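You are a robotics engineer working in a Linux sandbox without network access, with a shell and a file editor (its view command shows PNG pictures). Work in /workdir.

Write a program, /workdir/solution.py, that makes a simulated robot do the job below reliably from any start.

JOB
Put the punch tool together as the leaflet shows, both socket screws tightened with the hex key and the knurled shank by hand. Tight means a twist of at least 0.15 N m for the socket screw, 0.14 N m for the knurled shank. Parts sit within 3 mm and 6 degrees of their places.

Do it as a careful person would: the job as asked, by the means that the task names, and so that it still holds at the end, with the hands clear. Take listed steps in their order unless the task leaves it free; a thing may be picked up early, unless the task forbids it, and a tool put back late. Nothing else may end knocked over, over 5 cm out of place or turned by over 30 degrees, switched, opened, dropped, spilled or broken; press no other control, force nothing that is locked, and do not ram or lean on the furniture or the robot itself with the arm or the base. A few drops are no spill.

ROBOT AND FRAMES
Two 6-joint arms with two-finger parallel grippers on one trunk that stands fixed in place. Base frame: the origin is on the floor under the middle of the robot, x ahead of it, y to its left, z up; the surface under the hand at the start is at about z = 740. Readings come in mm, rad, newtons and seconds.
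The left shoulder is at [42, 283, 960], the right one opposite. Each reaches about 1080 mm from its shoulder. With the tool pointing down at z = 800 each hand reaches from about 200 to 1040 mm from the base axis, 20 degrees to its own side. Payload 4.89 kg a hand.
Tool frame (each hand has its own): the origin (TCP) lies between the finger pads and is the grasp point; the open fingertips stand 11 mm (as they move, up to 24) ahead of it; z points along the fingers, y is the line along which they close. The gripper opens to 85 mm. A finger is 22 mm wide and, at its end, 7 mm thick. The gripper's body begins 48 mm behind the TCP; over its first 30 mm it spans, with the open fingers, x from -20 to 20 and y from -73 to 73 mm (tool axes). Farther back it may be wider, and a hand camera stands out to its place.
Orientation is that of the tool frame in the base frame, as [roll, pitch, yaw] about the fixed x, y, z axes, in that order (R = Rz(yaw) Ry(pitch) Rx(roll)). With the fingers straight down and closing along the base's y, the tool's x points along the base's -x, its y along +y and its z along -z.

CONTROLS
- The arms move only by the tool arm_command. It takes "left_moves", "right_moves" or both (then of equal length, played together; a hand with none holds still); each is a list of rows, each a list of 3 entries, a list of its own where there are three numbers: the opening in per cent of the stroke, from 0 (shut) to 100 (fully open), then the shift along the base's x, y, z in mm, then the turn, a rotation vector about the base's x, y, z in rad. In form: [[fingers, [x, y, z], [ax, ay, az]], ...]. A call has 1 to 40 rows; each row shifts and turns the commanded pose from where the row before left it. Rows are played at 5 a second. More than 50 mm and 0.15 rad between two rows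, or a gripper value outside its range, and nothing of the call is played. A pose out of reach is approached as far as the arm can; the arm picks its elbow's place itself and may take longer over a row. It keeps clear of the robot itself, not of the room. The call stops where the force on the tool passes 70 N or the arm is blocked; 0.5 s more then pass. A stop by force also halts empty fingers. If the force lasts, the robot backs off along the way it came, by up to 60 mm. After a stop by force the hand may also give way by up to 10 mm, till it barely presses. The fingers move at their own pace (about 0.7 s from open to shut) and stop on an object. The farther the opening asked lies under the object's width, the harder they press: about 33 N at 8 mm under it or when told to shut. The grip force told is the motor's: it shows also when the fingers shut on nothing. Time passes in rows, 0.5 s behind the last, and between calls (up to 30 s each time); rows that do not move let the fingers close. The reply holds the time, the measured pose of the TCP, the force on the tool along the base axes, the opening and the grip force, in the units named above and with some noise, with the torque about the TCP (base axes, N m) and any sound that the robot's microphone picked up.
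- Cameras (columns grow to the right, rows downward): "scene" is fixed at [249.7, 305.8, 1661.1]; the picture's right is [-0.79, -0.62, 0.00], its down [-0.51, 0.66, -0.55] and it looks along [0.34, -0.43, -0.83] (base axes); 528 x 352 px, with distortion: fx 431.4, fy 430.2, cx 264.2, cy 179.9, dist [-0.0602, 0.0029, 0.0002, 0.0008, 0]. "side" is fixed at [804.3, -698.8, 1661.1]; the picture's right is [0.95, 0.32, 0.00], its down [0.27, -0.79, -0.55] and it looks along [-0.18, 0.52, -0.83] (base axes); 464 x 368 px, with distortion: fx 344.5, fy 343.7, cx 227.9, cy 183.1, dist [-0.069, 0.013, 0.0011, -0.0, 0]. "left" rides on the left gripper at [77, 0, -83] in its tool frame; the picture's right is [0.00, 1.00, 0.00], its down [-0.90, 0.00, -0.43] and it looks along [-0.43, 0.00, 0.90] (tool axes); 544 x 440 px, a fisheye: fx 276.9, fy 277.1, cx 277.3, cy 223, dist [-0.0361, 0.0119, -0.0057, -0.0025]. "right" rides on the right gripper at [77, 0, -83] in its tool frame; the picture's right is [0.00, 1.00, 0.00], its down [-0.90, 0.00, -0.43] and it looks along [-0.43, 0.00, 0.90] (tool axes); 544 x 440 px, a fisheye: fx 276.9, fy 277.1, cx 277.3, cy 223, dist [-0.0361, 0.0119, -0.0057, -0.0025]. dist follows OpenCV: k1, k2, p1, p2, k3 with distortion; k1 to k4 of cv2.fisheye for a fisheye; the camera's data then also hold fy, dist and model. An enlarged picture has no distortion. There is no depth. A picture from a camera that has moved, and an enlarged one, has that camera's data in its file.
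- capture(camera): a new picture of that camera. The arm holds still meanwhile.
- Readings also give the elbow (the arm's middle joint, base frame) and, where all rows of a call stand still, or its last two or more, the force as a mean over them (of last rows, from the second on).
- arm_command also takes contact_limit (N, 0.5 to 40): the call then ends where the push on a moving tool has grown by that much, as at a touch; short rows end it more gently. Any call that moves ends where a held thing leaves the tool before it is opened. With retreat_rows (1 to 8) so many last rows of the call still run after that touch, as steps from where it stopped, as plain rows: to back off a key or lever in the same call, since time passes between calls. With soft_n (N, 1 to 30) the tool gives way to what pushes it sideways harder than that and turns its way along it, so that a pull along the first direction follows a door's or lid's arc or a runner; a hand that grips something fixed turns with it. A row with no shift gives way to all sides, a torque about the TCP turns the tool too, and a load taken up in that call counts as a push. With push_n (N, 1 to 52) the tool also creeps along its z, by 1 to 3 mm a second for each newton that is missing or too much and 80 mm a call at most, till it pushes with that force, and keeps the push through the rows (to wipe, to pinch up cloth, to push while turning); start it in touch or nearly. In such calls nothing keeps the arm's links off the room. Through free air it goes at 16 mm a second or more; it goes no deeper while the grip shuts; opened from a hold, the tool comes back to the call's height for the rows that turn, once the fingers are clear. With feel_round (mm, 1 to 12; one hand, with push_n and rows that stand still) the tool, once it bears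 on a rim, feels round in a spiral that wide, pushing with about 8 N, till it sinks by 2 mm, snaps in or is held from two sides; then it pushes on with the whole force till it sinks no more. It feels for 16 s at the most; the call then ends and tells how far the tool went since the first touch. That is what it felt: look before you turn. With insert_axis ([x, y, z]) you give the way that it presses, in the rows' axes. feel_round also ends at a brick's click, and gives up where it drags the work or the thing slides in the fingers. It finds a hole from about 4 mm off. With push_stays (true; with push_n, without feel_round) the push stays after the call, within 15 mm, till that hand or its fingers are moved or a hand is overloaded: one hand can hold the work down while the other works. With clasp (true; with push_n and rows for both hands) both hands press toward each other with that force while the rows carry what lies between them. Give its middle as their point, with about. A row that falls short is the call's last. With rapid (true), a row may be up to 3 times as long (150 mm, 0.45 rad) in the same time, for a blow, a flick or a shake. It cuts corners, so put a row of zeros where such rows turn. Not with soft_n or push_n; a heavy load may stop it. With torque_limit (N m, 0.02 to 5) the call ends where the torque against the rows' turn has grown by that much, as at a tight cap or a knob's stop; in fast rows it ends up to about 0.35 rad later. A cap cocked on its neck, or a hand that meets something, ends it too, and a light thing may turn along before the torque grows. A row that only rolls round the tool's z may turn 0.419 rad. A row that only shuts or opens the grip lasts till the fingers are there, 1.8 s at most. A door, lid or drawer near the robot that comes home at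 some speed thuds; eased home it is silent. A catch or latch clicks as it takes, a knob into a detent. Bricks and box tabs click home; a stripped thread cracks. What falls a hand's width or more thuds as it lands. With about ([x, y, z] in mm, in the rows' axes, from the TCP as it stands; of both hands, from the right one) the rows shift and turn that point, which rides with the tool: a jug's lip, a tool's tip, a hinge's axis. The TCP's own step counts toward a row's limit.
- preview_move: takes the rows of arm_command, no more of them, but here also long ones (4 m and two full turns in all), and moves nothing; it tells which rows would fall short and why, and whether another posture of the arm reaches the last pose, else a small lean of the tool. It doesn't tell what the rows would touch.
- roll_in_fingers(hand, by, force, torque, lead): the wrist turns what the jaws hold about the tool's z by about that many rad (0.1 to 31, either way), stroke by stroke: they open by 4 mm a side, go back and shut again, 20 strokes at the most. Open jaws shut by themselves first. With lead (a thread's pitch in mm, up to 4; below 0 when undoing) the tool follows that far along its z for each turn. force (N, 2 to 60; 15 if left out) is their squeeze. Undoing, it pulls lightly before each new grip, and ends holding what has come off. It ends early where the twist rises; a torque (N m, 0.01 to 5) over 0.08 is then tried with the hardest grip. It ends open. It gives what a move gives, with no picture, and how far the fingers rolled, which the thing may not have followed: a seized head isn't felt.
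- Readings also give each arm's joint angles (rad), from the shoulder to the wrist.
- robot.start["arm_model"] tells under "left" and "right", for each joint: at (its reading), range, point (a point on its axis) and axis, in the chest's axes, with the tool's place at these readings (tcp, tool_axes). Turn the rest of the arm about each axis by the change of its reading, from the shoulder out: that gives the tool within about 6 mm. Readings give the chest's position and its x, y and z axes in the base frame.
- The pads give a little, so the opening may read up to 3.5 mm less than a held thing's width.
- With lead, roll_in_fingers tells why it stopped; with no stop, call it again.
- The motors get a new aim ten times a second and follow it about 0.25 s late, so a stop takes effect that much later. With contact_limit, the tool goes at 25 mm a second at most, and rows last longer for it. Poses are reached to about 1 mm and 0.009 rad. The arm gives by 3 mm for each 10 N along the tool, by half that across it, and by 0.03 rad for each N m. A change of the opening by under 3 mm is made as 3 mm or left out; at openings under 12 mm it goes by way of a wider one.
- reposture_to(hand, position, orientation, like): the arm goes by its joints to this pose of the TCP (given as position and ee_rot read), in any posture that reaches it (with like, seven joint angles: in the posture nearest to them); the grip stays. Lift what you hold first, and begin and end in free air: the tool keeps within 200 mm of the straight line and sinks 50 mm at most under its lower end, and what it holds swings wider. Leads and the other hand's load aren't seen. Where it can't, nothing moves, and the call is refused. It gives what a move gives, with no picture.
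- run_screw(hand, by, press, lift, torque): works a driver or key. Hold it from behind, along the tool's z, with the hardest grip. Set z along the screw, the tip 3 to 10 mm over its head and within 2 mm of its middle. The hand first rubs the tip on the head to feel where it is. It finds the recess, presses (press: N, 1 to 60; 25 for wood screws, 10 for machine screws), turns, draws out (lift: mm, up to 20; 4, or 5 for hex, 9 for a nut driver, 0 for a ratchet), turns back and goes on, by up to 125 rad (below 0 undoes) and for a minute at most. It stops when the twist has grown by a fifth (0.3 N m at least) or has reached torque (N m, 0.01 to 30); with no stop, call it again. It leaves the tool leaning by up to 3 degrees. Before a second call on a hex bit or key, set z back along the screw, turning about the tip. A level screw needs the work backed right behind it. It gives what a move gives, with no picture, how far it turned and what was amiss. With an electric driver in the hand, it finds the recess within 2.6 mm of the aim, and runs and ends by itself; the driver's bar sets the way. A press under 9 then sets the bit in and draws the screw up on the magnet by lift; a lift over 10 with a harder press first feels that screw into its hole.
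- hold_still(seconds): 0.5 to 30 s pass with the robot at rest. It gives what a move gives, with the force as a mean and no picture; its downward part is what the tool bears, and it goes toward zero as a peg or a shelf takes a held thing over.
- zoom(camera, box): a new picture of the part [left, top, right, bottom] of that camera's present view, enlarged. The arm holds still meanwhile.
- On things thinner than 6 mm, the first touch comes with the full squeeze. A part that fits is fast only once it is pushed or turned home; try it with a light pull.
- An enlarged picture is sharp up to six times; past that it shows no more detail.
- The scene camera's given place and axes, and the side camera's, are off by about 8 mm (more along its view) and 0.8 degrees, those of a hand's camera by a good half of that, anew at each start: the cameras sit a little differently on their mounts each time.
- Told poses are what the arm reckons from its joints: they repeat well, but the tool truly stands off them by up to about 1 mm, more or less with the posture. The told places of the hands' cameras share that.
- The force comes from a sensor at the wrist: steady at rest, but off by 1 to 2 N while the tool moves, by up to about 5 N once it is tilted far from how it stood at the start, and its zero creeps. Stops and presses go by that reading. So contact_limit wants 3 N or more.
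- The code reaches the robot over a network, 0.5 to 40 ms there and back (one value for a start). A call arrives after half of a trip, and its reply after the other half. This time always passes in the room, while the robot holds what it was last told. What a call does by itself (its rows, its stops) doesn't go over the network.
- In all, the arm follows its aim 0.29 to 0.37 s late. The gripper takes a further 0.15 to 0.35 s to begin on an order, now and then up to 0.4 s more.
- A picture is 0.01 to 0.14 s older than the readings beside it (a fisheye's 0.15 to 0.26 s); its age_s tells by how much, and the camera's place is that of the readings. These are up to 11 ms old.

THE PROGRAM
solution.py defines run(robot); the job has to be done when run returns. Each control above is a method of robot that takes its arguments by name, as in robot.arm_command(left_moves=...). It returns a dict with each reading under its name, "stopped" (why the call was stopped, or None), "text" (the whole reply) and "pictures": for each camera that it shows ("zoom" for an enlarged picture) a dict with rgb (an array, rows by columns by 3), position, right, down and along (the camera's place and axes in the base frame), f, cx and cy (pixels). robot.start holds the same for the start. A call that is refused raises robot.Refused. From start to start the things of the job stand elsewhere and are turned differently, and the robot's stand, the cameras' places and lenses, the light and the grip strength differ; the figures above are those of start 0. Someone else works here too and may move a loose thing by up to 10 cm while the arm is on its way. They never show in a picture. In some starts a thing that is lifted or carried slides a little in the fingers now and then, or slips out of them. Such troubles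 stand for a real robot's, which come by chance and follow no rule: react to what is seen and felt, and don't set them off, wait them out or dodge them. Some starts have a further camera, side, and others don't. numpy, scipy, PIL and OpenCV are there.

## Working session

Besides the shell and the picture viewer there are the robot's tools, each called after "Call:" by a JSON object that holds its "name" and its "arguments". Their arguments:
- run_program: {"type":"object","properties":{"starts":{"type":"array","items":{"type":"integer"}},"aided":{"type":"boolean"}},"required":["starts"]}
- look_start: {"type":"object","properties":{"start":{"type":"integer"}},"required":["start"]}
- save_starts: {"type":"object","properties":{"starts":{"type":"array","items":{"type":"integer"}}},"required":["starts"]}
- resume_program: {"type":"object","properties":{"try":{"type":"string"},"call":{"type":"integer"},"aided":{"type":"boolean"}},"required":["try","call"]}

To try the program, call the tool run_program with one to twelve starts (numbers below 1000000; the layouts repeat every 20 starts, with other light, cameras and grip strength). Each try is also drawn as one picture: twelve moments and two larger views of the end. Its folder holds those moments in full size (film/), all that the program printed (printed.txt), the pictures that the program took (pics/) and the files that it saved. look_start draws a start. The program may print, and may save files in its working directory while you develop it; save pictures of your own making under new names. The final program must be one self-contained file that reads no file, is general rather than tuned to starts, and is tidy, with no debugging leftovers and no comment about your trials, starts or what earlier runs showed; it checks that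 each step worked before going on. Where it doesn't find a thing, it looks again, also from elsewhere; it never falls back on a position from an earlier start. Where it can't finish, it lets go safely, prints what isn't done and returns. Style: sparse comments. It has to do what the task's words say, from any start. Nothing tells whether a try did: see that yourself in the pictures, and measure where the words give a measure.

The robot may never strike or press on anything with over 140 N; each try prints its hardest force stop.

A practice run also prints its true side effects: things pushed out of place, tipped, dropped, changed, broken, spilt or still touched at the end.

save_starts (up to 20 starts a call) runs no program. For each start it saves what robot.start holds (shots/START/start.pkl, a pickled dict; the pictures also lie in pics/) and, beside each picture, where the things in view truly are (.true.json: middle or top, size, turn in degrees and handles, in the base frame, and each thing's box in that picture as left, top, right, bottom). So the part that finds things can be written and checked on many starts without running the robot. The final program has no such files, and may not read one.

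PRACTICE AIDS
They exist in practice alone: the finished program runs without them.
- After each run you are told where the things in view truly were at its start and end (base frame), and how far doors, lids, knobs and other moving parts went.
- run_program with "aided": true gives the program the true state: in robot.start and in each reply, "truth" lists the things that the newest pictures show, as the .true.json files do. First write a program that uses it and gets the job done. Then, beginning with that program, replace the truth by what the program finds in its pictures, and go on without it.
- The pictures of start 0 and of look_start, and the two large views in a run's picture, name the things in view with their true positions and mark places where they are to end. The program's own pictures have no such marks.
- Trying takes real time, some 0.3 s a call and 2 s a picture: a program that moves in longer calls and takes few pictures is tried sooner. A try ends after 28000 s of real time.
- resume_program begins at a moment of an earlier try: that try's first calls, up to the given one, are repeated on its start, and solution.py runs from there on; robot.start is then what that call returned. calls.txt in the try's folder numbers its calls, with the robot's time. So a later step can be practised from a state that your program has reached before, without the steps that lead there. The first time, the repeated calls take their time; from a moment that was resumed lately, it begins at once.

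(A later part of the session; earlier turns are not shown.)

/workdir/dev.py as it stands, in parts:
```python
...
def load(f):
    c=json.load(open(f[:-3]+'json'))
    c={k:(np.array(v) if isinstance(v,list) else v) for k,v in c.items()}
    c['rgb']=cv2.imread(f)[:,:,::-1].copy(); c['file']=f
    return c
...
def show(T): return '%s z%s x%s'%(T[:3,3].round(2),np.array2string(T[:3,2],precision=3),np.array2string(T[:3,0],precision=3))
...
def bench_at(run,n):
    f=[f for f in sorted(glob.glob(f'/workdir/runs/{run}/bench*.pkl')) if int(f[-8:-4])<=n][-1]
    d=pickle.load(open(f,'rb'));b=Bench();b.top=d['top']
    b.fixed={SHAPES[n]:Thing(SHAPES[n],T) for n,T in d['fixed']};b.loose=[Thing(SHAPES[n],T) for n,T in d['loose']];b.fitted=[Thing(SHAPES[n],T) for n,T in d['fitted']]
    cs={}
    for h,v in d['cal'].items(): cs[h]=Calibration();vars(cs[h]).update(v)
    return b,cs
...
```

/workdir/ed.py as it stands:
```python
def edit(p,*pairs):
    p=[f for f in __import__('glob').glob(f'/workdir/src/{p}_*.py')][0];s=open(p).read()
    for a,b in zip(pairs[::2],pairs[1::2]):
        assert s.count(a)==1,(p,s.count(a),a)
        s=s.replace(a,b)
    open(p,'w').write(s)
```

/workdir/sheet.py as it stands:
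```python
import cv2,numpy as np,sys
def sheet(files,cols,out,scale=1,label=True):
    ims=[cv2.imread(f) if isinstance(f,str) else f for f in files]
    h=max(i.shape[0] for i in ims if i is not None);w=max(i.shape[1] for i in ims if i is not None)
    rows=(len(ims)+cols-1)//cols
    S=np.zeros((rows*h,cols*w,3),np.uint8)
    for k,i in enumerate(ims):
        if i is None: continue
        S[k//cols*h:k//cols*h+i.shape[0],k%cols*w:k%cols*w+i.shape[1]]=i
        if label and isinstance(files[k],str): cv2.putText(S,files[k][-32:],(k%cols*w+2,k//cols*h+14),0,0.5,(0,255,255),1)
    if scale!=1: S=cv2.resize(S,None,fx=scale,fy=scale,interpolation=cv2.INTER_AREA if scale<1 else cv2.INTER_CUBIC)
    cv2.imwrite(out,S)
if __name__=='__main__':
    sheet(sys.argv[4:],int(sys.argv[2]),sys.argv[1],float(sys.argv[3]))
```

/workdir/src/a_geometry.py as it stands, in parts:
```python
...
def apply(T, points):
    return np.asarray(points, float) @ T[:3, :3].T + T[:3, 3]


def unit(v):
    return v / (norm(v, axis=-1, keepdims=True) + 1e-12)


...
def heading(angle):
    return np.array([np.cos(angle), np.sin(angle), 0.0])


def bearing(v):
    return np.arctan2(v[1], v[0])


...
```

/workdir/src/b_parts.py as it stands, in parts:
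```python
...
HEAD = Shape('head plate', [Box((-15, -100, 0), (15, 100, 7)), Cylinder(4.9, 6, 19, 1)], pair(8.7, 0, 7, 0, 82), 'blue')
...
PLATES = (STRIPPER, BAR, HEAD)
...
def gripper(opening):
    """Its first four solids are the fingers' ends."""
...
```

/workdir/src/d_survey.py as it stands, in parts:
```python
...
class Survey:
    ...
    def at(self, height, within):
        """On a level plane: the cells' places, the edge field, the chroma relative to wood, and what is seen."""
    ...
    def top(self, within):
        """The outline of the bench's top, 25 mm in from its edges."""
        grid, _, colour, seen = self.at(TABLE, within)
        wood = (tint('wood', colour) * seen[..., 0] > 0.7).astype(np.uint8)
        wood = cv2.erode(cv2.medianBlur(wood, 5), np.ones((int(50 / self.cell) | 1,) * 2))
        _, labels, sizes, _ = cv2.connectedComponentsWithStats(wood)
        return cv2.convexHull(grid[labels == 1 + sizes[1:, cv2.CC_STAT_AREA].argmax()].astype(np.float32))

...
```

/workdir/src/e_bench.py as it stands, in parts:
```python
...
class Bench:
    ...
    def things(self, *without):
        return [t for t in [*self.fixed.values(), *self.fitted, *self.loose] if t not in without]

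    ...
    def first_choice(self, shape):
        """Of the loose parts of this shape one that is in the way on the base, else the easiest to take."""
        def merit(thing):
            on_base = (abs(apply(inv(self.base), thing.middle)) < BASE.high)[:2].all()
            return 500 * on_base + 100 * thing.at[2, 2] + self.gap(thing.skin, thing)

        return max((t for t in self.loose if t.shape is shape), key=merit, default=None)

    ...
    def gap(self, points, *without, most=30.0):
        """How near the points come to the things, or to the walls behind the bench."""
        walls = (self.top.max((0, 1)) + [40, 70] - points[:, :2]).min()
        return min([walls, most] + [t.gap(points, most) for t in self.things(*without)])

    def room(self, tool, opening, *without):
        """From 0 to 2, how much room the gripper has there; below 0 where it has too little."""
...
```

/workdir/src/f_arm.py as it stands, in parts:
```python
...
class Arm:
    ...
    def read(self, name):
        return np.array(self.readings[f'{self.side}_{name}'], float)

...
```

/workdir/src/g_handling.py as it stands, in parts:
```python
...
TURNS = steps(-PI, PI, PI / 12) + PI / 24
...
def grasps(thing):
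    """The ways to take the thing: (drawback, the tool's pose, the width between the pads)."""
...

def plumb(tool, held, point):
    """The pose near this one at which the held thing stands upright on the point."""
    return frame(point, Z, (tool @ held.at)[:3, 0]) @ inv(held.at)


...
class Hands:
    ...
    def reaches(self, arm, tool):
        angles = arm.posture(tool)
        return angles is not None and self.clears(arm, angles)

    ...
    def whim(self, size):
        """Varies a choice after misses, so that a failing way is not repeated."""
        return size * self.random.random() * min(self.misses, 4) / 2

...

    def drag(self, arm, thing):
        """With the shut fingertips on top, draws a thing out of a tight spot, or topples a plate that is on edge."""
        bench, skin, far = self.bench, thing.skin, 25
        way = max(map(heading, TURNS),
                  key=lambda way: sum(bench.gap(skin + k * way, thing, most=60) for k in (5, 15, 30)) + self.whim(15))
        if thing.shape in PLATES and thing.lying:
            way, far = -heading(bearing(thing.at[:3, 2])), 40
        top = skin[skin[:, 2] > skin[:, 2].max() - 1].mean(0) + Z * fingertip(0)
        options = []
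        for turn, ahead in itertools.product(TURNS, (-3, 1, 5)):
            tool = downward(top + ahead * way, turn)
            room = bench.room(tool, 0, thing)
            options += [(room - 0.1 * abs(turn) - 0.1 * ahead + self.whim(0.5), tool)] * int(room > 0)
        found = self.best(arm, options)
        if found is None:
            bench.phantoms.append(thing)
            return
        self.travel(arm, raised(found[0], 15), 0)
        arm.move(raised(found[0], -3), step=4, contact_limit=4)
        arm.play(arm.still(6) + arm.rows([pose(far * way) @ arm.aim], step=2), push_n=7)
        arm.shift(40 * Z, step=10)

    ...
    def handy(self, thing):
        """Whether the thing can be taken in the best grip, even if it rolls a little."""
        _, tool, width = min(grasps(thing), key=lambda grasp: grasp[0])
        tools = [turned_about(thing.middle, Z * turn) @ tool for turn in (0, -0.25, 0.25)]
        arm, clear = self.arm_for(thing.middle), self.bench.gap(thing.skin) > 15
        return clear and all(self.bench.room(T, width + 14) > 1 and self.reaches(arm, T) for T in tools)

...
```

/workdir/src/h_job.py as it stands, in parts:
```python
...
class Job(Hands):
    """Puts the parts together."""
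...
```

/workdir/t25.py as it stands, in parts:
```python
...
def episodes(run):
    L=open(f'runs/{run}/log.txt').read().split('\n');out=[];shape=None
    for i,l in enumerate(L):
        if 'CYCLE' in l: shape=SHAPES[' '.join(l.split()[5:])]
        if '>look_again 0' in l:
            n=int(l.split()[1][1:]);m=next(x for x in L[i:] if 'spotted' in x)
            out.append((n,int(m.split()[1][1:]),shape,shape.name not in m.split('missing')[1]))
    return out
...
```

```bash
cd /workdir && cat src/h_job.py src/z_debug.py
```

```text
# ---------------------------------------------------------------- the job

TIGHT = 0.3
SOCKET_DEPTH = 5.0
SEATED_HEAD = 55.0


def spiral(turn):
    """Offsets for tries that go ever farther round an aim."""
    return 0.6 * np.sqrt(max(turn, 0)) * heading(2.4 * turn)


def askew(hold):
    """Whether the key sits too badly in the fingers to be worked with."""
    return hold[2, 2] > -0.975 or hold[0, 3] < -17 or norm(apply(hold, 130 * Z) - 4 * Z) > 17


class Job(Hands):
    """Puts the parts together."""

    def __init__(self, robot):
        super().__init__(robot)
        self.patience = 16

    def register(self, views, point, unsure):
        """Ties the views to the things about the point. The first view, from close by, has to agree with them."""
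        bench = self.bench
        marks = [t for t in bench.things(*unsure, *bench.loose) if t.gap(point[None], 120) < 120]
        scores = [anchor(view, marks, point, unsure, reach) for view, reach in zip(views, (3.5, 6))]
        if scores[0] < 0.2 and bench.fixed[BASE] in marks:
            raise Shifted('the base is not where it was')

    def gauge(self, arm, mouth, screws=()):
        """Measures from both hands how the load sits in the fingers, and where the screws are that it is to meet."""
        load, things = arm.load, self.bench.things()
        ball = (load.middle, 0.55 * load.shape.size[1]) if load.shape in PLATES else (apply(load.at, 15 * Z), 48)
        views = [hand.picture(*ball) for hand in (arm, self.other(arm))]
        views[1].screens += views[0].screens
        self.register(views, mouth, [load, *screws])
        roll = 0.04 if load.shape is KEY else 0.015
        for wide in (1, 2.5):
            spread = [2 * wide, 1.2, 2 * wide, roll * wide, 0.04 * wide, 0.015]
            at, score = search(*load, views, spread, things, arm.tool @ pose(10 * Z), 0.15)
            if score > 0.33:
                break
        if score < 0.22:
            raise Trouble(f'the {load.shape.name} does not show in the fingers')
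        if load.shape is KEY:
            handle = Thing(Shape('handle', KEY.solids[1:]), at)
            at, _ = search(BLADE, at, views, [0.2, 0.2, 0.7, 0.005, 0.005, 0.01], [handle, *things], arm.tool, 0.1)
        arm.held.at = inv(arm.tool) @ at
        for screw in screws:
            others = [arm.load, *self.bench.things(screw)]
            at, score = search(*screw, views, [0.8, 0.8, 1, 0.003, 0.003, 0.01], others, slack=0.1)
            if score > 0.3:
                screw.at[:2, 3] = at[:2, 3]

    def hover(self, arm, target, height, screws=()):
        """Brings the load this high over the target and measures it there; returns the tool's pose at the target."""
        for _ in range(5):
            self.gauge(arm, target[:3, 3], screws)
            tool = target @ inv(arm.held.at) if arm.held.shape in PLATES else plumb(arm.tool, arm.held, target[:3, 3])
            if arm.is_at(raised(tool, height)):
                return tool
            arm.move(raised(tool, height), step=10, rest=2)
        raise Trouble(f'the {arm.held.shape.name} cannot be lined up')

    @staticmethod
    def lower(arm, home, short, entry):
        """Lowers the tool until it is so far short of its home height; returns how far above that it stays."""
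        zero, tight, straight = arm.force, arm.held.shape in PRESS_FITS, arm.held.at[2, 2] < -0.95

        def left():
            return arm.place[2] - home - short

        for limit in (4, 8):
            if left() > 0.8:
                arm.shift(-Z * (left() + 1.5), step=4, contact_limit=limit)
        # In a slanted grip, a push on the rim would only tip the load.
        if left() > 0.8 and (tight or straight or left() + short < entry - 1):
            for force in (8, 14, 16):
                if left() > 0.8:
                    arm.bear(force, zero)
            if left() > max(0.8, 3.2 - short) and straight and not tight:
                arm.grope()
            arm.ease(zero)
        return left() + short

    def insert(self, arm, seat, entry):
        """Sets the load into its seat and lets go; returns how proud it stands, or None if the grip does not suit."""
        shape, hold = arm.held
        turns = TURNS if shape.round else (0,) if shape is STRIPPER else (0, PI)
        most = max(0, entry - 6)
        tool = self.plan_placing(arm, [seat @ pose(turn=Z * turn) for turn in turns if hold[2, 2] < -0.5], most)
        if tool is None:
            return None
        mouth = raised(tool @ hold, entry)
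        self.travel(arm, raised(tool, entry + 12))
        self.watch(self.other(arm), apply(seat, 40 * Z) if shape is KEY else self.bench.work)
        for attempt in range(12):
            tool = raised(self.hover(arm, mouth, 12), -entry)
            fits = self.shortfall(arm, tool, most)
            if not fits:
                return None
            arm.move(pose(spiral(attempt - 1)) @ raised(tool, entry + 3), step=10, rest=2)
            proud = self.lower(arm, tool[2, 3], fits[0], entry)
            if proud < entry - (1.3 if attempt and shape in PRESS_FITS else 2.5):
                self.release(arm)
                return proud
            arm.shift(12 * Z, step=6, rest=2)
        raise Trouble(f'the {shape.name} does not go in')

    def check_base(self, arm, thing):
        """Makes sure, with the hand over this part, that the base has not been moved."""
        point = np.r_[thing.middle[:2], TABLE + BASE.size[2]]
        self.register([arm.picture(point, 80)], point, [thing])

    def feel(self, arm, thing, height, along=0.0):
        """Touches the thing's top with the fingertips; returns the tool's height there if the thing were home."""
        shape = thing.shape
        opening = 19 if shape in (SPRING, BUSH) else 0
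        top = apply(thing.at, (15 * (shape is STRIPPER), along, shape.size[2] + fingertip(opening)))
        tools = {turn: downward(top, turn) for turn in TURNS[2::3]}
        found = self.best(arm, [(self.bench.room(raised(tool, 2), opening, thing) - 0.2 * abs(turn), tool)
                                for turn, tool in tools.items()])
        if found is None:
            raise Trouble(f'the {shape.name} cannot be reached in its seat')
        self.travel(arm, raised(found[0], height + 8), opening)
        self.check_base(arm, thing)
        arm.move(raised(found[0], -5), step=4, contact_limit=5)
        return top[2]

    def press(self, arm, thing, proud):
        """Presses the thing down until it is home; returns how proud it stands."""
        light = thing.shape in (SCREW, PUNCH, SHANK)
        places = (0, 50, -50, 0, 50, -50, 0) if thing.shape is BAR else [0] * (1 if light else 5)
        for attempt, along in enumerate(places):
            home = self.feel(arm, thing, max(proud, 0) + 5 * bool(attempt), along)
            zero = arm.force
            for force in (12, 18) if light else (20, 30, 38, 45, 52, 52, 52):
                if arm.place[2] - home > 0.8:
                    arm.bear(force, zero)
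            if arm.place[2] - home > 1.2 and not light:
                arm.rock(60)
            proud = arm.place[2] - home
            arm.shift(Z * (12 + GIVE * (arm.force - zero)[2]), step=10)
            if proud < 1.2 and along == 0:
                break
        return proud

    def fell_into(self, arm, thing, entry):
        """Whether a part that slipped out has fallen into its seat."""
        if norm((self.clue - thing.middle)[:2]) > 40:
            return False
        views, others = self.close_views(arm, thing), self.bench.things()
        heights = np.arange(0, entry, 5) if thing.shape in PRESS_FITS else [0]
        spread = [0.4, 0.4, 2, 0.02, 0.02, 0.01]
        return any(refine(thing.shape, raised(thing.at, up), views, spread, 3, others)[1] > 0.36 for up in heights)

    def take(self, shape):
        """The arm that holds such a part, which is fetched if need be."""
        return next((arm for arm in self.arms if arm.held), None) or self.fetch(shape)

    def put_away(self, arm):
        """Puts the key back into its stand, and then returns True, or else the load down on the bench."""
        if arm.held.shape is KEY and self.insert(arm, self.bench.key_home, STAND.size[2] - HOLE_FLOOR) is not None:
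            self.bench.loose.append(Thing(KEY, self.bench.key_home))
            return True
        self.set_down(arm)
        return False

    def recover(self, mishap):
        """Finds the base again if that is the trouble, else frees both hands."""
        self.patience -= 1
        if self.patience < 0:
            raise Stuck(mishap)
        print(f'Trying again: {mishap}.')
        if isinstance(mishap, Shifted):
            self.follow_base()
            return
        for arm in self.arms:
            if arm.held:
                self.put_away(arm)
            elif arm.asked == 0:
                self.clue = arm.place
                arm.grip(arm.gripped + 10)
                arm.shift(40 * Z, step=10, rest=10)

    def persist(self, attempt, times, failure):
        """Repeats the attempt, telling it of the mishap just before, until it returns True."""
        mishap = None
        for _ in range(times):
            try:
                if mishap:
                    self.recover(mishap)
                if attempt(mishap):
                    return
                mishap = None
            except Trouble as trouble:
                mishap = trouble
        raise Stuck(failure)

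    def settle(self, arm, thing, proud):
        """Brings a part that has entered its seat home; False if it has to be fetched anew."""
        if thing not in self.bench.fitted:
            self.bench.fitted.append(thing)
        if abs(proud) > 1.2 or thing.shape in PRESS_FITS:
            proud = self.press(arm, thing, proud)
        if abs(proud) < 2.8:
            return True
        self.bench.fitted.remove(thing)
        self.clue = thing.middle
        if proud > 0:
            self.bench.loose.append(Thing(thing.shape, raised(thing.at, proud)))
        return False

    def fit(self, thing, entry):
        """Fetches a part and puts it in this place."""
        def attempt(mishap):
            arm = self.arm_for(thing.middle)
            if thing in self.bench.fitted or isinstance(mishap, Dropped) and self.fell_into(arm, thing, entry):
                return self.settle(arm, thing, entry)
            arm = self.take(thing.shape)
            proud = self.insert(arm, thing.at, entry)
            if proud is None:
                self.set_down(arm)
                return False
            return self.settle(arm, thing, proud)

        self.persist(attempt, 10, f'the {thing.shape.name} does not sit in its place')

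    def stroke(self, arm, screw):
        """Sets the key into the screw and turns it as far as the wrist goes; True once the screw is tight."""
        head = apply(screw.at, Z * SCREW.size[2])
        seated = self.bench.base[2, 3] + SEATED_HEAD
        middle = arm.neutral(head)
        way = [plumb(pose(turn=Z * turn) @ middle, arm.held, head + 10 * Z) for turn in (0, 2.85)]
        if norm(arm.load.at[:2, 3] - head[:2]) > 20:
            self.travel(arm, way[0])
            self.watch(self.other(arm), self.bench.work)
        arm.move(*way, turn=0.28, rapid=True, rest=3)
        self.hover(arm, pose(head), 10, [screw])
        head = apply(screw.at, Z * SCREW.size[2])
        arm.move(plumb(arm.tool, arm.held, head + 1.5 * Z + spiral(self.misses % 8 - 1)), step=5, rest=2)
        zero, tip = arm.twist, (arm.load.at[:3, 3] - arm.place).tolist()
        stopped = arm.play(arm.turning(-0.14, 40), push_n=4, torque_limit=TIGHT, about=tip)
        for _ in range(8 if stopped else 0):
            if arm.twist - zero < TIGHT:
                arm.play(arm.turning(-0.015, 2) + arm.still(2), push_n=6, about=tip)
        end, twist = arm.load.at[:3, 3], arm.twist - zero
        if stopped:
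            arm.play(arm.turning(0.06, 1), about=tip)
        arm.shift(Z * (head[2] + 8 - end[2]), step=5)
        self.misses += 1
        if 3.5 < head[2] - end[2] < 9 and norm((end - head)[:2]) < 3.5:
            self.misses = 0
            screw.at = raised(screw.at, max(end[2] + SOCKET_DEPTH, seated) - head[2])
        return twist > 0.8 * TIGHT and end[2] < seated - 1.5

    def tighten(self, screws):
        """Tightens the screws with the hex key, and puts it back."""
        loose = list(screws)

        def attempt(_):
            arm = self.take(KEY)
            if not loose or askew(arm.held.at):
                return self.put_away(arm) and not loose
            if self.stroke(arm, loose[0]):
                loose.pop(0)
            return False

        if STAND not in self.bench.fixed:
            raise Stuck('the hex key was not found in its stand')
        self.persist(attempt, 60, 'the socket screws do not get tight')

    def screw_on(self, shank):
        """Turns the shank down its stud with the fingers."""
        arm = min(self.arms, key=lambda arm: norm(arm.place - shank.middle))
        width, tips, _ = GRIPS[SHANK]
        seated = shank.at[2, 3] - SHANK_THREAD

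        def attempt(_):
            tool = downward(apply(shank.at, Z * (tips + fingertip(width))))
            self.travel(arm, raised(tool, 30), width + 12)
            self.check_base(arm, shank)
            arm.move(tool, step=5, contact_limit=5)
            tight = any(arm.roll(TIGHT, SHANK_PITCH) for _ in range(3))
            self.release(arm)
            shank.at[2, 3] = seated
            home = self.feel(arm, shank, SHANK_THREAD)
            shank.at[2, 3] += arm.place[2] - home
            arm.shift(30 * Z, step=10)
            return tight and abs(shank.at[2, 3] - seated) < 2.5

        self.persist(attempt, 4, 'the knurled shank does not get tight')

    def finish(self):
        """Lets go of whatever is held and takes the hands away."""
        for action, arm in itertools.product((self.put_away, self.set_down, self.park), self.arms):
            try:
                if arm.held or action == self.park:
                    action(arm)
            except Trouble as trouble:
                print(f'While clearing away: {trouble}.')


def run(robot):
    job, done = Job(robot), 0
    try:
        job.look_around()
        for thing, (shape, _, entry) in zip(job.bench.seats, STEPS):
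            job.fit(thing, entry)
            screws = [t for t in job.bench.fitted if t.shape is SCREW]
            if shape is SCREW and len(screws) == KIT.count(SCREW):
                job.tighten(screws)
            if shape is SHANK:
                job.screw_on(thing)
            done += 1
        print('The punch tool is put together.')
    except (Trouble, Stuck) as trouble:
        print(f'Stopped: {trouble}. Not done: {", ".join(shape.name for shape, _, _ in STEPS[done:])}.')
    job.finish()


# ---- debug wrappers (not part of the final file)
import os,pickle,time,traceback
cv2.setNumThreads(1)
np.set_printoptions(precision=1,suppress=True,linewidth=200)
LOG=open('log.txt','w');_G={'t':0,'n':0,'pic':0}
def log(*a): print('%4d #%d'%(_G['t'],_G['n']),*a,file=LOG,flush=True)
def show(T): return '%s z%s'%(T[:3,3].round(1),np.array2string(T[:3,2],precision=3))
def _fmt(v):
    if isinstance(v,Thing): return f'<{v.shape.name} {show(v.at)}>'
    if isinstance(v,Shape): return v.name
    if isinstance(v,Arm): return v.side
    if isinstance(v,View): return 'v'
    if isinstance(v,np.ndarray): return show(v) if v.shape==(4,4) else str(v.round(1)) if v.size<8 else 'arr'
    if isinstance(v,(float,np.floating)): return '%.2f'%v
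    if isinstance(v,(list,tuple)): return '('+', '.join(map(_fmt,v[:4]))+')'
    return str(v)[:100]
def _wrap(cls,name,pre=False):
    f=getattr(cls,name)
    def g(self,*a,**k):
        if pre: log('>'+name,*map(_fmt,a))
        try: r=f(self,*a,**k)
        except Trouble as e:
            log('!'+name,e);raise
        log(name,*([] if pre else map(_fmt,a)),'=',_fmt(r));return r
    setattr(cls,name,g)
for _n in ('calibrate','plan_grasp','plan_setting_down','plan_handing_over','insert','press','fell_into','stroke','pick'): _wrap(Job,_n)
for _n in ('fit','look_again','set_down','recover','tighten','screw_on','park','drag','follow_base','hand_over'): _wrap(Job,_n,True)
_lower=Job.lower
def lower(arm,home,short,entry):
    r=_lower(arm,home,short,entry);log('lower',arm.side,show(arm.tool),'%.2f = %.2f'%(short,r));return r
Job.lower=staticmethod(lower)
def _overlay(tag,views,things):
    ims=[]
    if not views: return
    for v in views:
        im=(255*(v.rgb[:,:,::-1]/255.)**.7).astype(np.uint8)
        for sh,T in things:
            for u in v.trace(sh,T,())[1]: im[int(u[1]+.5),int(u[0]+.5)]=(0,255,0)
        ims.append(cv2.resize(im,(544,544)) if im.shape[:2]!=(544,544) else im)
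    cv2.imwrite('o%04d_%s.jpg'%(_G['n'],tag.replace(' ','_')),np.hstack(ims),[cv2.IMWRITE_JPEG_QUALITY,92])
_call=Arm.call
def call(self,control,**k):
    _G['n']+=1;rows=k.get(self.side+'_moves')
    try: return _call(self,control,**k)
    finally:
        _G['t']=self.readings['time_s'];st=self.readings.get('stopped') or ''
        if control not in ('zoom','capture'):
            log('    .',self.side[0],control[:4],len(rows or ()),{a:b for a,b in k.items() if a in ('push_n','contact_limit','feel_round')} or '',self.place,'F',self.force,'Tz %.2f'%self.read('ft_torque')[2],'op',self.opening,'q%.1f'%self.read('joint angles')[6],st[:110])
            for l in self.readings['text'].split('\n'):
                if l and not l.startswith(('left_','right_','chest','time_s','left joints','right joints','stops so far','Played','played')) and not (st and st[:20] in l) and 'mean' not in l: log('    TEXT',l[:300])
Arm.call=call
_search=search
def search(shape,start,views,*a,**k):
    r=_search(shape,start,views,*a,**k);_G['last']=(views,shape,r[0])
    if views and views[0].fisheye is None and not _G.get('quiet'): log('   search',shape.name,len(views),'d',r[0][:3,3]-start[:3,3],'a %.3f s %.2f'%(angle_between(r[0][:3,2],start[:3,2]),r[1]))
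    return r
_anchor=anchor
def anchor(view,things,point,*a):
    c=view.centre.copy();s=_anchor(view,things,point,*a);log('   anchor',(view.centre-c)/view.scale(point),'%.2f'%s);return s
_gauge=Job.gauge
_register=Job.register
def register(self,views,*a):
    _G['views']=views;_register(self,views,*a)
Job.register=register
def gauge(self,arm,mouth,*a):
    try: _gauge(self,arm,mouth,*a);log('gauge',_fmt(arm.held))
    finally:
        if arm.held: _overlay('gauge '+arm.held.shape.name,_G['views'],[arm.load]+[t for t in self.bench.things() if t.gap(mouth[None])<12])
Job.gauge=gauge
_examine=Bench.examine
def examine(self,thing,views):
    s=_examine(self,thing,views);_G['ex'].append((thing.at,s));return s
Bench.examine=examine
_identify=Bench.identify
def identify(self,thing,views):
    _G['ex']=[];_G['quiet']=1;was=_fmt(thing);r=_identify(self,thing,views);_G['quiet']=0
    log('   guess',was,r,*['%.2f'%s for _,s in _G['ex']])
    log('examine',_fmt(thing),'%.2f'%[s for T,s in _G['ex'] if T is thing.at][0]);_overlay('exam '+thing.shape.name,views,[thing]);return r
Bench.identify=identify
_small=Bench.spot_small
def spot_small(self,views,within):
    old=list(self.loose);_small(self,views,within)
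    log('spotted',*[_fmt(t) for t in self.loose if t not in old and (len(old)>4 or t.at[2,2]<.9)],'missing',[s.name for s in self.missing()])
    pickle.dump({'fixed':[(t.shape.name,t.at) for t in self.fixed.values()],'loose':[(t.shape.name,t.at) for t in self.loose],'fitted':[(t.shape.name,t.at) for t in self.fitted],'top':self.top,
                 'cal':{a.side:vars(a.calibration) for a in _G['job'].arms}},open('bench%04d.pkl'%_G['n'],'wb'))
Bench.spot_small=spot_small
_init=Job.__init__
def init(self,robot): _init(self,robot);_G['job']=self
Job.__init__=init
_finish=Job.finish
def finish(self):
    _finish(self)
    if not self.bench.fitted: return
    p=apply(self.bench.base,65*Z);vs=[]
    for a in self.arms: self.watch(a,p);vs.append(a.picture(p,115))
    out=[]
    for t in self.bench.fitted:
        if t.shape is SHANK:
            T,s=refine(*t,vs,[.5,.5,3,.02,.02,.01],4,self.bench.things(t));out.append('shank %s %.2f knurl %.0f/%.0f'%(show(inv(self.bench.base)@T),s,credit(SHANK,T,vs),credit(SHANK,both_ways(Thing(SHANK,T))[1].at,vs)))
    log('FINAL',*out,'base',self.bench.base[:3,3],'cpu %.0f'%time.process_time());_overlay('final',vs,[])
Job.finish=finish
_run=run
def run(robot):
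    try: _run(robot)
    except Exception:
        log('CRASH',traceback.format_exc());raise
```

```bash
cd /workdir && python3 build.py && cat t25.py dev.py C.sh R.sh ed.py exp/camp.py
```

```text
# replay the look_again searches for large things in campaign runs
exec(open('/workdir/dev.py').read())
import re
cv2.setNumThreads(1)
def episodes(run):
    L=open(f'runs/{run}/log.txt').read().split('\n');out=[];shape=None
    for i,l in enumerate(L):
        if 'CYCLE' in l: shape=SHAPES[' '.join(l.split()[5:])]
        if '>look_again 0' in l:
            n=int(l.split()[1][1:]);m=next(x for x in L[i:] if 'spotted' in x)
            out.append((n,int(m.split()[1][1:]),shape,shape.name not in m.split('missing')[1]))
    return out
def setting(run,n,m,shape):
    b,_=bench_at(run,m);b.loose=[t for t in b.loose if t.shape is not shape]
    vs=list(captures(run,n,min(m,n+12)).values())[:4]
    return b,vs
if __name__=='__main__':
    for r in (103,104,115,117):
        print(r,' '.join('%d%s%s'%(n,s.name[:3],'' if ok else '!') for n,m,s,ok in episodes(f'026_start{r}')))
import json,glob,cv2,pickle,sys,time,numpy as np
from sheet import sheet
np.set_printoptions(precision=2,suppress=True,linewidth=170)
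for _f in sorted(glob.glob('/workdir/src/[a-y]_*.py')): exec(compile(open(_f).read(),_f,'exec'))
def load(f):
    c=json.load(open(f[:-3]+'json'))
    c={k:(np.array(v) if isinstance(v,list) else v) for k,v in c.items()}
    c['rgb']=cv2.imread(f)[:,:,::-1].copy(); c['file']=f
    return c
def truth(s):
    seen={}
    for f in glob.glob(f'/workdir/shots/{s%20}/pics/*.true.json'):
        for t in json.load(open(f))['things']:
            t.pop('box',None); seen[(t['name'],tuple(t['centre']))]=t
    return [seen[k] for k in sorted(seen)]
def overlay(v,items,crop=True,size=400,gamma=0.75):
    us=[v.trace(s,T,())[1] for s,T in items];U=np.vstack(us)
    if crop and len(U):
        c=(U.max(0)+U.min(0))/2;w=(U.max(0)-U.min(0)).max()*1.2+20
    else: c=np.array(v.rgb.shape[1::-1])/2;w=v.rgb.shape[1]
    k=size/w;M=np.array([[k,0,size/2-k*c[0]],[0,k,size/2-k*c[1]]])
    im=cv2.warpAffine((255*(v.rgb[:,:,::-1]/255.)**gamma).astype(np.uint8),M,(size,size),flags=cv2.INTER_CUBIC)
    for u in U@M[:,:2].T+M[:,2]:
        i,j=np.round(u).astype(int)
        if 0<=i<size and 0<=j<size: im[j,i]=(0,255,0)
    return im
def show(T): return '%s z%s x%s'%(T[:3,3].round(2),np.array2string(T[:3,2],precision=3),np.array2string(T[:3,0],precision=3))
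def raw_score(s,T,vs):
    a=b=0
    for v in vs:
        l,u,n,w=v.trace(s,T,())
        a+=w@(sample(v.field(1),u)*doubled(n)).sum(-1);b+=w.sum()
    return a/b
def dims(make,d0,T,vs,spread,reach=4,rng=(2,.8,.4)):
    d=np.array(d0,float)
    T,s=refine(make(*d),T,vs,spread,reach)
    for r in rng:
        for i in range(len(d)):
            c=[d+np.eye(len(d))[i]*e for e in np.linspace(-r,r,17) if d[i]+e>0.01 or d0[i]<=0]
            d=max(c,key=lambda e:raw_score(make(*e),T,vs))
        T,s=refine(make(*d),T,vs,spread,r)
    print(make(*d).name,d,show(T),round(s,2))
    return make(*d),T
def tool_of(c):
    T=pose(c['position']);T[:3,:3]=np.c_[c['right'],c['down'],c['along']]
    return T@inv(frame((76.5,0,-83),(-.43,0,.903),Y))
def cal(m):
    c=Calibration();c.mount=m;return c
def survey_views(s):
    d=f'/workdir/runs/007_start{s}';dw=[t['centre'] for t in truth(s) if t['name']=='dowel pin']
    B=np.array([dw[0][0]-57,min(v[1] for v in dw)-290,740.])
    fs=sorted(glob.glob(d+'/pics/*zoom.png'));M={}
    for k,h in ((0,'right'),(4,'left')):
        m=np.zeros(6);T,_=refine(BASE,pose(B),[View(load(f),cal(m)) for f in fs[k:k+4]],[8,8,5,.002,.002,.03],6,mount=m);M[h]=cal(m);M[h].bias=B-T[:3,3];T0=pose(B)
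    vs=[]
    for f in [f for f in sorted(glob.glob(d+'/pics/*.png')) if '000_' not in f][:12]:
        c=load(f);vs.append(View(c,M['left' if 'left' in f else 'right'],[(gripper(85),tool_of(c))]))
    for c in M.values(): c.wood=wood_in([v for v in vs if v.calibration is c])
    return vs,T0
SHAPES={v.name:v for v in list(globals().values()) if isinstance(v,Shape)}
def bench_of(s):
    f,l,top=pickle.load(open(s if isinstance(s,str) else f'/tmp/bench{s}.pkl','rb'));b=Bench();b.top=top
    b.fixed={SHAPES[n]:Thing(SHAPES[n],T) for n,T in f};b.loose=[Thing(SHAPES[n],T) for n,T in l];return b
def pic_of(run,n):
    """file of the picture taken by call n"""
    calls=[l.split() for l in open(f'/workdir/runs/{run}/calls.txt')]
    k=[int(c[0]) for c in calls if c[-1] in ('zoom','capture')].index(n)
    fs=sorted([f for f in glob.glob(f'/workdir/runs/{run}/pics/*.png') if '/000_' not in f],key=lambda f:int(f.split('/')[-1].split('_')[0]))
    return fs[k]
def bench_at(run,n):
    f=[f for f in sorted(glob.glob(f'/workdir/runs/{run}/bench*.pkl')) if int(f[-8:-4])<=n][-1]
    d=pickle.load(open(f,'rb'));b=Bench();b.top=d['top']
    b.fixed={SHAPES[n]:Thing(SHAPES[n],T) for n,T in d['fixed']};b.loose=[Thing(SHAPES[n],T) for n,T in d['loose']];b.fitted=[Thing(SHAPES[n],T) for n,T in d['fitted']]
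    cs={}
    for h,v in d['cal'].items(): cs[h]=Calibration();vars(cs[h]).update(v)
    return b,cs
def survey_of(run):
    b,cs=bench_at(run,int(sorted(glob.glob(f'/workdir/runs/{run}/bench*.pkl'))[0][-8:-4]))
    fs=sorted([f for f in glob.glob(f'/workdir/runs/{run}/pics/*t.png') if '/000_' not in f],key=lambda f:int(f.split('/')[-1].split('_')[0]))[2:14]
    vs=[]
    for f in fs:
        c=load(f);vs.append(View(c,cs['left' if 'left' in f else 'right'],[Thing(gripper(85),tool_of(c))]))
    return vs,b
def captures(run,a,b_):
    b,cs=bench_at(run,max(b_,60))
    calls=[l.split() for l in open(f'/workdir/runs/{run}/calls.txt')];out={}
    for k in [int(c[0]) for c in calls if c[-1]=='capture' and a<=int(c[0])<=b_]:
        f=pic_of(run,k);c=load(f);out[k]=View(c,cs['left' if 'left' in f else 'right'],[Thing(gripper(85),tool_of(c))])
    return out
# C.sh run [width]: outline of a drop campaign
grep -e CYCLE -e RESULT -e CRASH -e ' examine' -e TRUE -e '>drag' -e 'hand_over' -e '>recover' -e '>look_again' -e ' pick .*False' -e 'plan_grasp.*None' -e TEXT -e '>set_down' -e ' insert' -e ' gauge' runs/$1/log.txt | sed "s/  */ /g; s/\[ /[/g; s/ \]/]/g; s/^ *[0-9]* //; s/'//g; s/ plate//g; s/punch bar/bar/g; s/hex key/key/g" | cut -c1-${2:-120}
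# R.sh run from to [width]
awk -v a=$2 -v b=$3 '{n=substr($2,2)+0} n>=a && n<=b' runs/$1/log.txt | grep -v -e 'stops so far' -e anchor | sed "s/  */ /g; s/\[ /[/g; s/ \]/]/g; s/^ *[0-9]* //; s/ arm_//; s/'//g; s/contact_limit: /cl/; s/push_n: /p/; s/stopped in row/st/; s/([a-z]* hand)//" | awk '!s[$0]++' | cut -c1-${4:-140}
def edit(p,*pairs):
    p=[f for f in __import__('glob').glob(f'/workdir/src/{p}_*.py')][0];s=open(p).read()
    for a,b in zip(pairs[::2],pairs[1::2]):
        assert s.count(a)==1,(p,s.count(a),a)
        s=s.replace(a,b)
    open(p,'w').write(s)

def true_of(job,shape):
    ts=[t for t in job.arms[0].readings.get('truth',[]) if t['name']==shape.name]
    return [(t['centre'],t['yaw'],t['tilt']) for t in ts]
def good_grip(job,shape):
    def attempt(_):
        arm=job.take(shape)
        if arm.held.at[2,2]<(-0.5 if shape.round else -0.95) and not (shape is KEY and askew(arm.held.at)): return True
        job.put_away(arm)
    job.patience=6
    job.persist(attempt,8,'no good grip')
    return job.take(shape)
def drop(job,arm,rng,tilt):
    for _ in range(30):
        T=turned_about(arm.place,tilt*rng.uniform(.3,1)*heading(rng.uniform(0,7)))@arm.tool
        low=min(apply(T@arm.held.at,arm.held.shape.skin)[:,2].min(),apply(T,gripper(85).skin)[:,2].min()-50)
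        T=raised(T,TABLE+rng.uniform(45,80)-low)
        if job.reaches(arm,T) and job.bench.room(T,85)>1.5 and job.bench.gap(apply(T@arm.held.at,arm.held.shape.skin))>8: break
    else: T=raised(arm.tool,50)
    try: job.travel(arm,T)
    except Dropped: pass
    shape=arm.held and arm.held.shape
    arm.held=None;job.clue=arm.place;arm.grip(85);arm.shift(40*Z,step=10,rest=10)
def flip(job,shape):
    t=job.bench.first_choice(shape);arm=job.arm_for(t.middle)
    job.watch(job.other(arm),job.bench.work)
    job.bench.identify(t,job.close_views(arm,t))
    real=t.at;fake=real@turned_about(shape.solids[0].at[:3,3],PI*Y)
    t.at=fake;g=job.plan_grasp(arm,t);t.at=real
    if not job.pick(arm,t,*g): return
    arm.held.at=arm.held.at@inv(real)@fake
    job.hand_over(arm,job.other(arm));arm=job.other(arm)
    tool=job.plan_setting_down(arm);job.travel(arm,raised(tool,30));arm.move(raised(tool,-20),step=4,contact_limit=4)
    job.clue=arm.place;job.release(arm)
def run(robot):
    job=Job(robot);job.look_around()
    rng=np.random.default_rng(int(abs(robot.start['left_position'][0])*10))
    for k,(how,shape) in enumerate(PLAN):
        try:
            log('CYCLE',k,how,shape.name)
            if how=='flip': flip(job,shape)
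            else: drop(job,good_grip(job,shape),rng,how)
            n=_G['n'];arm=good_grip(job,shape);arm.picture()
            log('RESULT',k,how,shape.name,'ok after',_G['n']-n,true_of(job,shape))
            if k+1==len(PLAN) or PLAN[k+1][1] is not shape or PLAN[k+1][0]=='flip': job.put_away(arm)
        except (Trouble,Stuck) as e:
            log('RESULT',k,how,shape.name,'FAILED',e,true_of(job,shape))
            for a in job.arms:
                if a.held: a.held=None;a.grip(85)
        except Exception:
            log('CRASH',traceback.format_exc());return
_id2=Bench.identify
def identify(self,thing,views):
    r=_id2(self,thing,views);log('   TRUE',thing.middle,true_of(_G['job'],thing.shape));return r
Bench.identify=identify
_la=Job.look_again
def look_again(self,effort):
    if effort>1: raise Stuck('not found')
    _la(self,effort)
Job.look_again=look_again
```

```bash
cd /workdir && ls runs | grep 026; sh C.sh 026_start115 | cut -c1-220 | head -70
```

```text
026_start103
026_start104
026_start115
026_start117
#46 CYCLE 0 1.2 head
#51 examine <head [711.9 -429.4 760.6] z[-0.029 -0.002 1.]> 0.62
#51 TRUE [711.6 -429.4 770.1] [([712.0, -430.0, 769.0], -90.0, 0)]
#60 >look_again 0
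#72 examine <head [750.6 -320.5 740.4] z[-0.007 -0.002 1.]> 0.64
#72 TRUE [750.5 -320.5 749.9] [([751.0, -321.0, 749.0], -82.0, 0)]
#72 plan_grasp right <head [750.6 -320.5 740.4] z[-0.007 -0.002 1.]> = None
#72 >drag right <head [750.6 -320.5 740.4] z[-0.007 -0.002 1.]>
#77 >look_again 0
#91 examine <head [763.9 -340.4 740.6] z[-0. -0.002 1.]> 0.71
#91 TRUE [763.9 -340.4 750.1] [([764.0, -341.0, 749.0], -82.0, 0)]
#91 plan_grasp right <head [763.9 -340.4 740.6] z[-0. -0.002 1.]> = None
#91 >drag right <head [763.9 -340.4 740.6] z[-0. -0.002 1.]>
#96 >look_again 0
#110 examine <head [757.8 -317.8 740.2] z[0.005 0.001 1.]> 0.73
#110 TRUE [757.8 -317.8 749.7] [([758.0, -319.0, 749.0], -82.0, 0)]
#110 plan_grasp right <head [757.8 -317.8 740.2] z[0.005 0.001 1.]> = None
#110 >drag right <head [757.8 -317.8 740.2] z[0.005 0.001 1.]>
#115 >look_again 0
#129 examine <head [758.6 -294.5 740.3] z[-0.001 -0.002 1.]> 0.71
#129 TRUE [758.6 -294.5 749.8] [([759.0, -295.0, 749.0], -82.0, 0)]
#129 plan_grasp right <head [758.6 -294.5 740.3] z[-0.001 -0.002 1.]> = None
#129 >drag right <head [758.6 -294.5 740.3] z[-0.001 -0.002 1.]>
#134 >look_again 0
#148 examine <head [759.6 -316.8 740.4] z[-0.02 -0.005 1.]> 0.65
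#148 TRUE [759.4 -316.8 749.9] [([760.0, -318.0, 749.0], -82.0, 0)]
#148 plan_grasp right <head [759.6 -316.8 740.4] z[-0.02 -0.005 1.]> = None
#148 >drag right <head [759.6 -316.8 740.4] z[-0.02 -0.005 1.]>
#153 >look_again 0
#167 examine <head [754.6 -294.1 740.6] z[-0.012 -0.004 1.]> 0.65
#167 TRUE [754.4 -294.2 750.1] [([754.0, -295.0, 749.0], -82.0, 0)]
#167 plan_grasp right <head [754.6 -294.1 740.6] z[-0.012 -0.004 1.]> = None
#167 >drag right <head [754.6 -294.1 740.6] z[-0.012 -0.004 1.]>
#172 >look_again 0
#186 examine <head [761. -317.1 740.5] z[-0.022 -0.005 1.]> 0.65
#186 TRUE [760.8 -317.1 750.] [([761.0, -318.0, 749.0], -82.0, 0)]
#186 plan_grasp right <head [761. -317.1 740.5] z[-0.022 -0.005 1.]> = None
#186 >drag right <head [761. -317.1 740.5] z[-0.022 -0.005 1.]>
#191 >look_again 0
#205 examine <head [749.6 -296.8 740.4] z[0.003 -0.002 1.]> 0.70
#205 TRUE [749.6 -296.8 749.9] [([749.0, -298.0, 749.0], -82.0, 0)]
#205 plan_grasp right <head [749.6 -296.8 740.4] z[0.003 -0.002 1.]> = None
#205 >drag right <head [749.6 -296.8 740.4] z[0.003 -0.002 1.]>
#210 >look_again 0
#224 examine <head [762.4 -276.3 740.5] z[0.003 0. 1.]> 0.72
#224 TRUE [762.4 -276.3 750.] [([763.0, -277.0, 749.0], -82.0, 0)]
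#224 plan_grasp right <head [762.4 -276.3 740.5] z[0.003 0. 1.]> = None
#224 >drag right <head [762.4 -276.3 740.5] z[0.003 0. 1.]>
#229 >look_again 0
#243 examine <head [751. -256.4 740.6] z[0.007 -0.001 1.]> 0.71
#243 TRUE [751.1 -256.4 750.1] [([751.0, -257.0, 749.0], -82.0, 0)]
#243 plan_grasp right <head [751. -256.4 740.6] z[0.007 -0.001 1.]> = None
#243 >drag right <head [751. -256.4 740.6] z[0.007 -0.001 1.]>
#248 RESULT 0 1.2 head FAILED no head could be found and taken [([746.0, -234.0, 749.0], -82.0, 0)]
#248 CYCLE 1 1.2 head
#248 >look_again 0
#262 examine <head [745.9 -233.4 740.4] z[-0.014 -0.003 1.]> 0.65
#262 TRUE [745.8 -233.4 749.9] [([746.0, -234.0, 749.0], -82.0, 0)]
#271 >look_again 0
#283 examine <head [716.6 -136.4 740.4] z[-0.013 -0.004 1.]> 0.65
#283 TRUE [716.5 -136.4 749.9] [([717.0, -137.0, 749.0], -78.0, 0)]
#283 plan_grasp right <head [716.6 -136.4 740.4] z[-0.013 -0.004 1.]> = None
#283 >drag right <head [716.6 -136.4 740.4] z[-0.013 -0.004 1.]>
#288 >look_again 0
#302 examine <head [734.2 -153.3 740.6] z[-0.014 -0.003 1.]> 0.66
#302 TRUE [734.1 -153.3 750.1] [([734.0, -154.0, 749.0], -78.0, 0)]
#309 RESULT 1 1.2 head ok after 38 [([735.0, -154.0, 775.0], -78.0, 0)]
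#309 CYCLE 2 1.2 head
#312 >look_again 0
#325 examine <head [708. -70.2 756.2] z[-0.705 0.089 -0.704]> 0.59
```

```bash
cd /workdir && cat > t26.py <<'EOF'
exec(open('/workdir/dev.py').read())
import re
cv2.setNumThreads(1)
class R:
    start=pickle.load(open('shots/15/start.pkl','rb'))
def job_at(run,n):
    j=Job(R());j.bench,_=bench_at(run,n);return j
def topmap(b,f,extra=()):
    im=np.full((900,1500,3),255,np.uint8)
    P=lambda p:np.int32(np.c_[700-p[:,1],1100-p[:,0]])
    cv2.polylines(im,[P(b.top[:,0])],True,(0,120,200),1)
    for t in b.things()+list(extra):
        for s in t.shape.skins: cv2.polylines(im,[cv2.convexHull(P(apply(t.at,s)))],True,(0,0,255) if t in extra else (0,0,0),1)
    for x in range(300,1100,100): cv2.putText(im,str(x),(5,1100-x),0,.5,(0,0,0))
    for y in range(-700,700,100): cv2.putText(im,str(y),(690-y,890),0,.5,(0,0,0))
    cv2.imwrite(f,im)
if __name__=='__main__':
    j=job_at('026_start115',129);b=j.bench
    t=b.first_choice(HEAD);print(show(t.at))
    for d,tool,w in grasps(t):
        print(d,[round(b.room(tool,o,t),2) for o in (w,w+4,w+14)],[j.reaches(a,tool) for a in j.arms],[(x.shape.name,round(x.gap(apply(tool,gripper(w).skin)),1)) for x in b.things(t) if x.gap(apply(tool,gripper(w).skin))<10])
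    topmap(b,'/tmp/m.png')
EOF
python3 t26.py
```

```text
[ 758.38 -294.47  740.15] z[ 0.    -0.001  1.   ] x[ 0.99  0.14 -0.  ]
0.55 [-1.0, -1.0, -1.0] [False, True] [('leaflet', np.float64(-9.2))]
0.55 [-1.0, -1.0, -1.0] [False, True] [('leaflet', np.float64(-9.2))]
```

View /tmp/m.png

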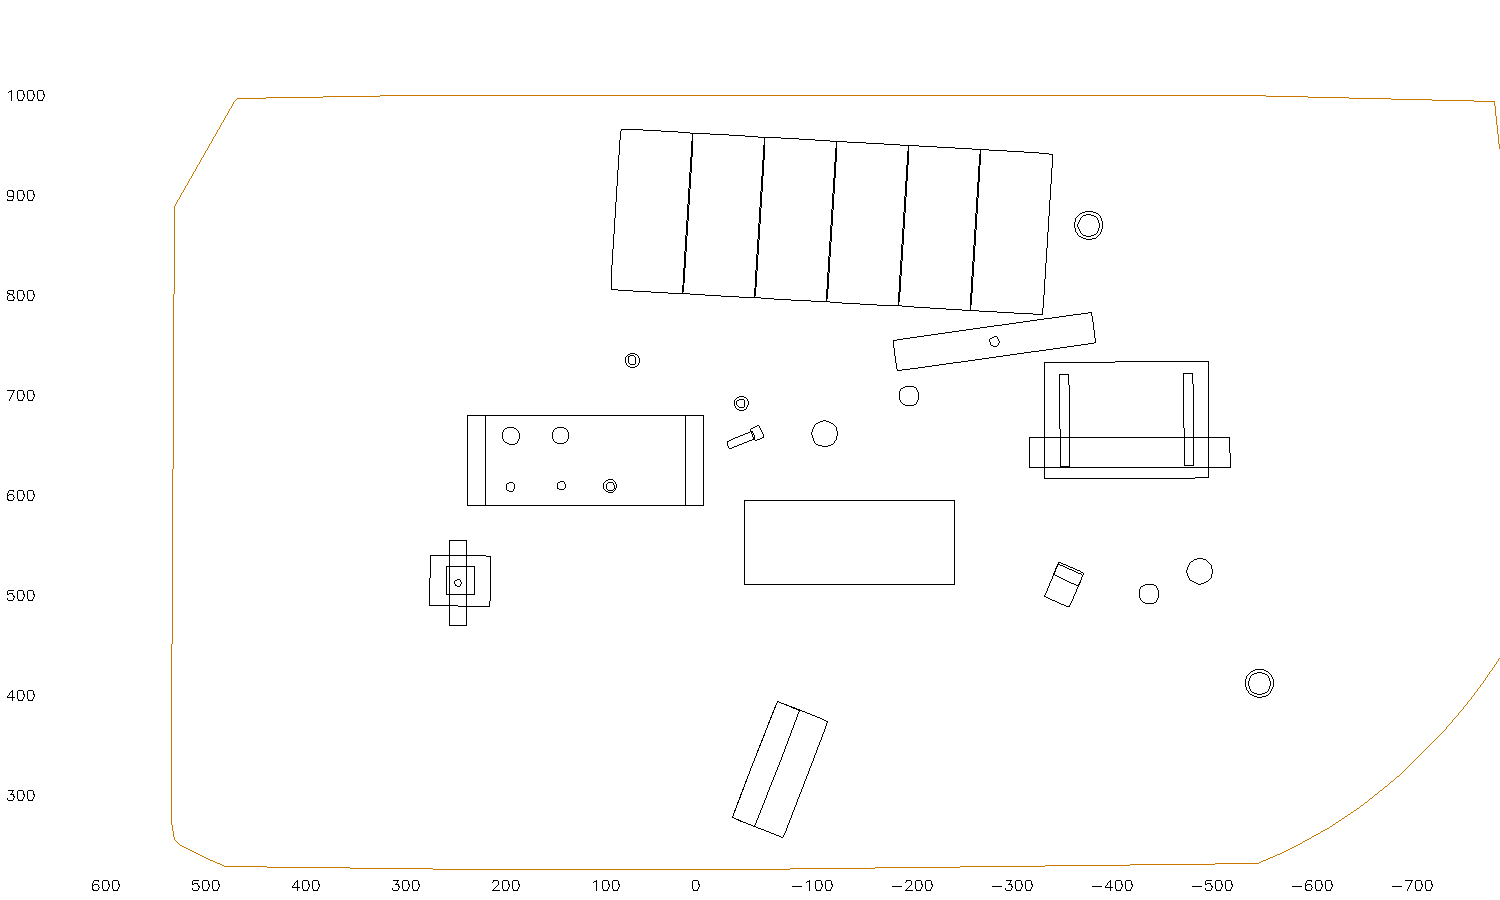

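```bash
cd /workdir && cat > /tmp/e.py <<'EOF'
from ed import edit
edit('g','''    def drag(self, arm, thing):
        """With the shut fingertips on top, draws a thing out of a tight spot, or topples a plate that is on edge."""
        bench, skin, far = self.bench, thing.skin, 25
        way = max(map(heading, TURNS),
                  key=lambda way: sum(bench.gap(skin + k * way, thing, most=60) for k in (5, 15, 30)) + self.whim(15))
        if thing.shape in PLATES and thing.lying:
            way, far = -heading(bearing(thing.at[:3, 2])), 40
''','''    def way_out(self, thing):
        """The free direction in which the thing gets to where there is most room for the hand."""
        bench, (_, tool, width) = self.bench, best_grasp(thing)
        hand, inward = apply(tool, gripper(round(width) + 10).skin[::3]), unit(bench.work - thing.middle)

        def merit(way):
            free = sum(bench.gap(thing.skin + k * way, thing, most=10) for k in (5, 15, 30))
            return free + bench.gap(hand + 30 * way, thing, most=60) + 8 * way @ inward + self.whim(8)

        return max(map(heading, TURNS), key=merit)

    def drag(self, arm, thing):
        """With the shut fingertips on top, draws a thing out of a tight spot, or topples a plate that is on edge."""
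        bench, skin = self.bench, thing.skin
        on_edge = thing.shape in PLATES and thing.lying
        way, far = (-heading(bearing(thing.at[:3, 2])), 40) if on_edge else (self.way_out(thing), 28)
''','''        _, tool, width = min(grasps(thing), key=lambda grasp: grasp[0])
''','''        _, tool, width = best_grasp(thing)
''','''def plumb(tool''','''def best_grasp(thing):
    return min(grasps(thing), key=lambda grasp: grasp[0])


def plumb(tool''')
EOF
PYTHONPATH=. python3 /tmp/e.py && cat > /tmp/a.py <<'EOF'
exec(open('/workdir/t26.py').read().split("if __name__")[0])
exec(open('/workdir/t25.py').read().split("if __name__")[0].split('\n',2)[2])
for n in (72,91,110,129,205,283):
    j=job_at('026_start115',n);t=j.bench.first_choice(HEAD);print(n,t.middle,j.way_out(t))
j=job_at('026_start104',230);t=j.bench.first_choice(HEAD);print(t.middle,j.way_out(t))
for r in (103,104,115,117):
    for n,m,s,ok in episodes(f'026_start{r}'):
        if not ok: print(r,n,m,s.name)
EOF
python3 /tmp/a.py 2>&1 | tail -30 || true
```

```text
72 [ 750.37 -320.35  749.5 ] [-0.  1.  0.]
91 [ 763.63 -340.12  749.62] [-0.26  0.97  0.  ]
110 [ 757.9  -317.82  749.64] [-0.26  0.97  0.  ]
129 [ 758.38 -294.48  749.65] [-0.5   0.87  0.  ]
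205 [ 749.26 -296.85  749.58] [-0.  1.  0.]
283 [ 716.17 -136.71  749.6 ] [ 0.5  -0.87  0.  ]
Traceback (most recent call last):
  File "/tmp/a.py", line 5, in <module>
    j=job_at('026_start104',230);t=j.bench.first_choice(HEAD);print(t.middle,j.way_out(t))
                                                                             ~~~~~~~~~^^^
  File "/workdir/src/g_handling.py", line 307, in way_out
    bench, (_, tool, width) = self.bench, best_grasp(thing)
                                          ~~~~~~~~~~^^^^^^^
  File "/workdir/src/g_handling.py", line 66, in best_grasp
    return min(grasps(thing), key=lambda grasp: grasp[0])
ValueError: min() iterable argument is empty
```

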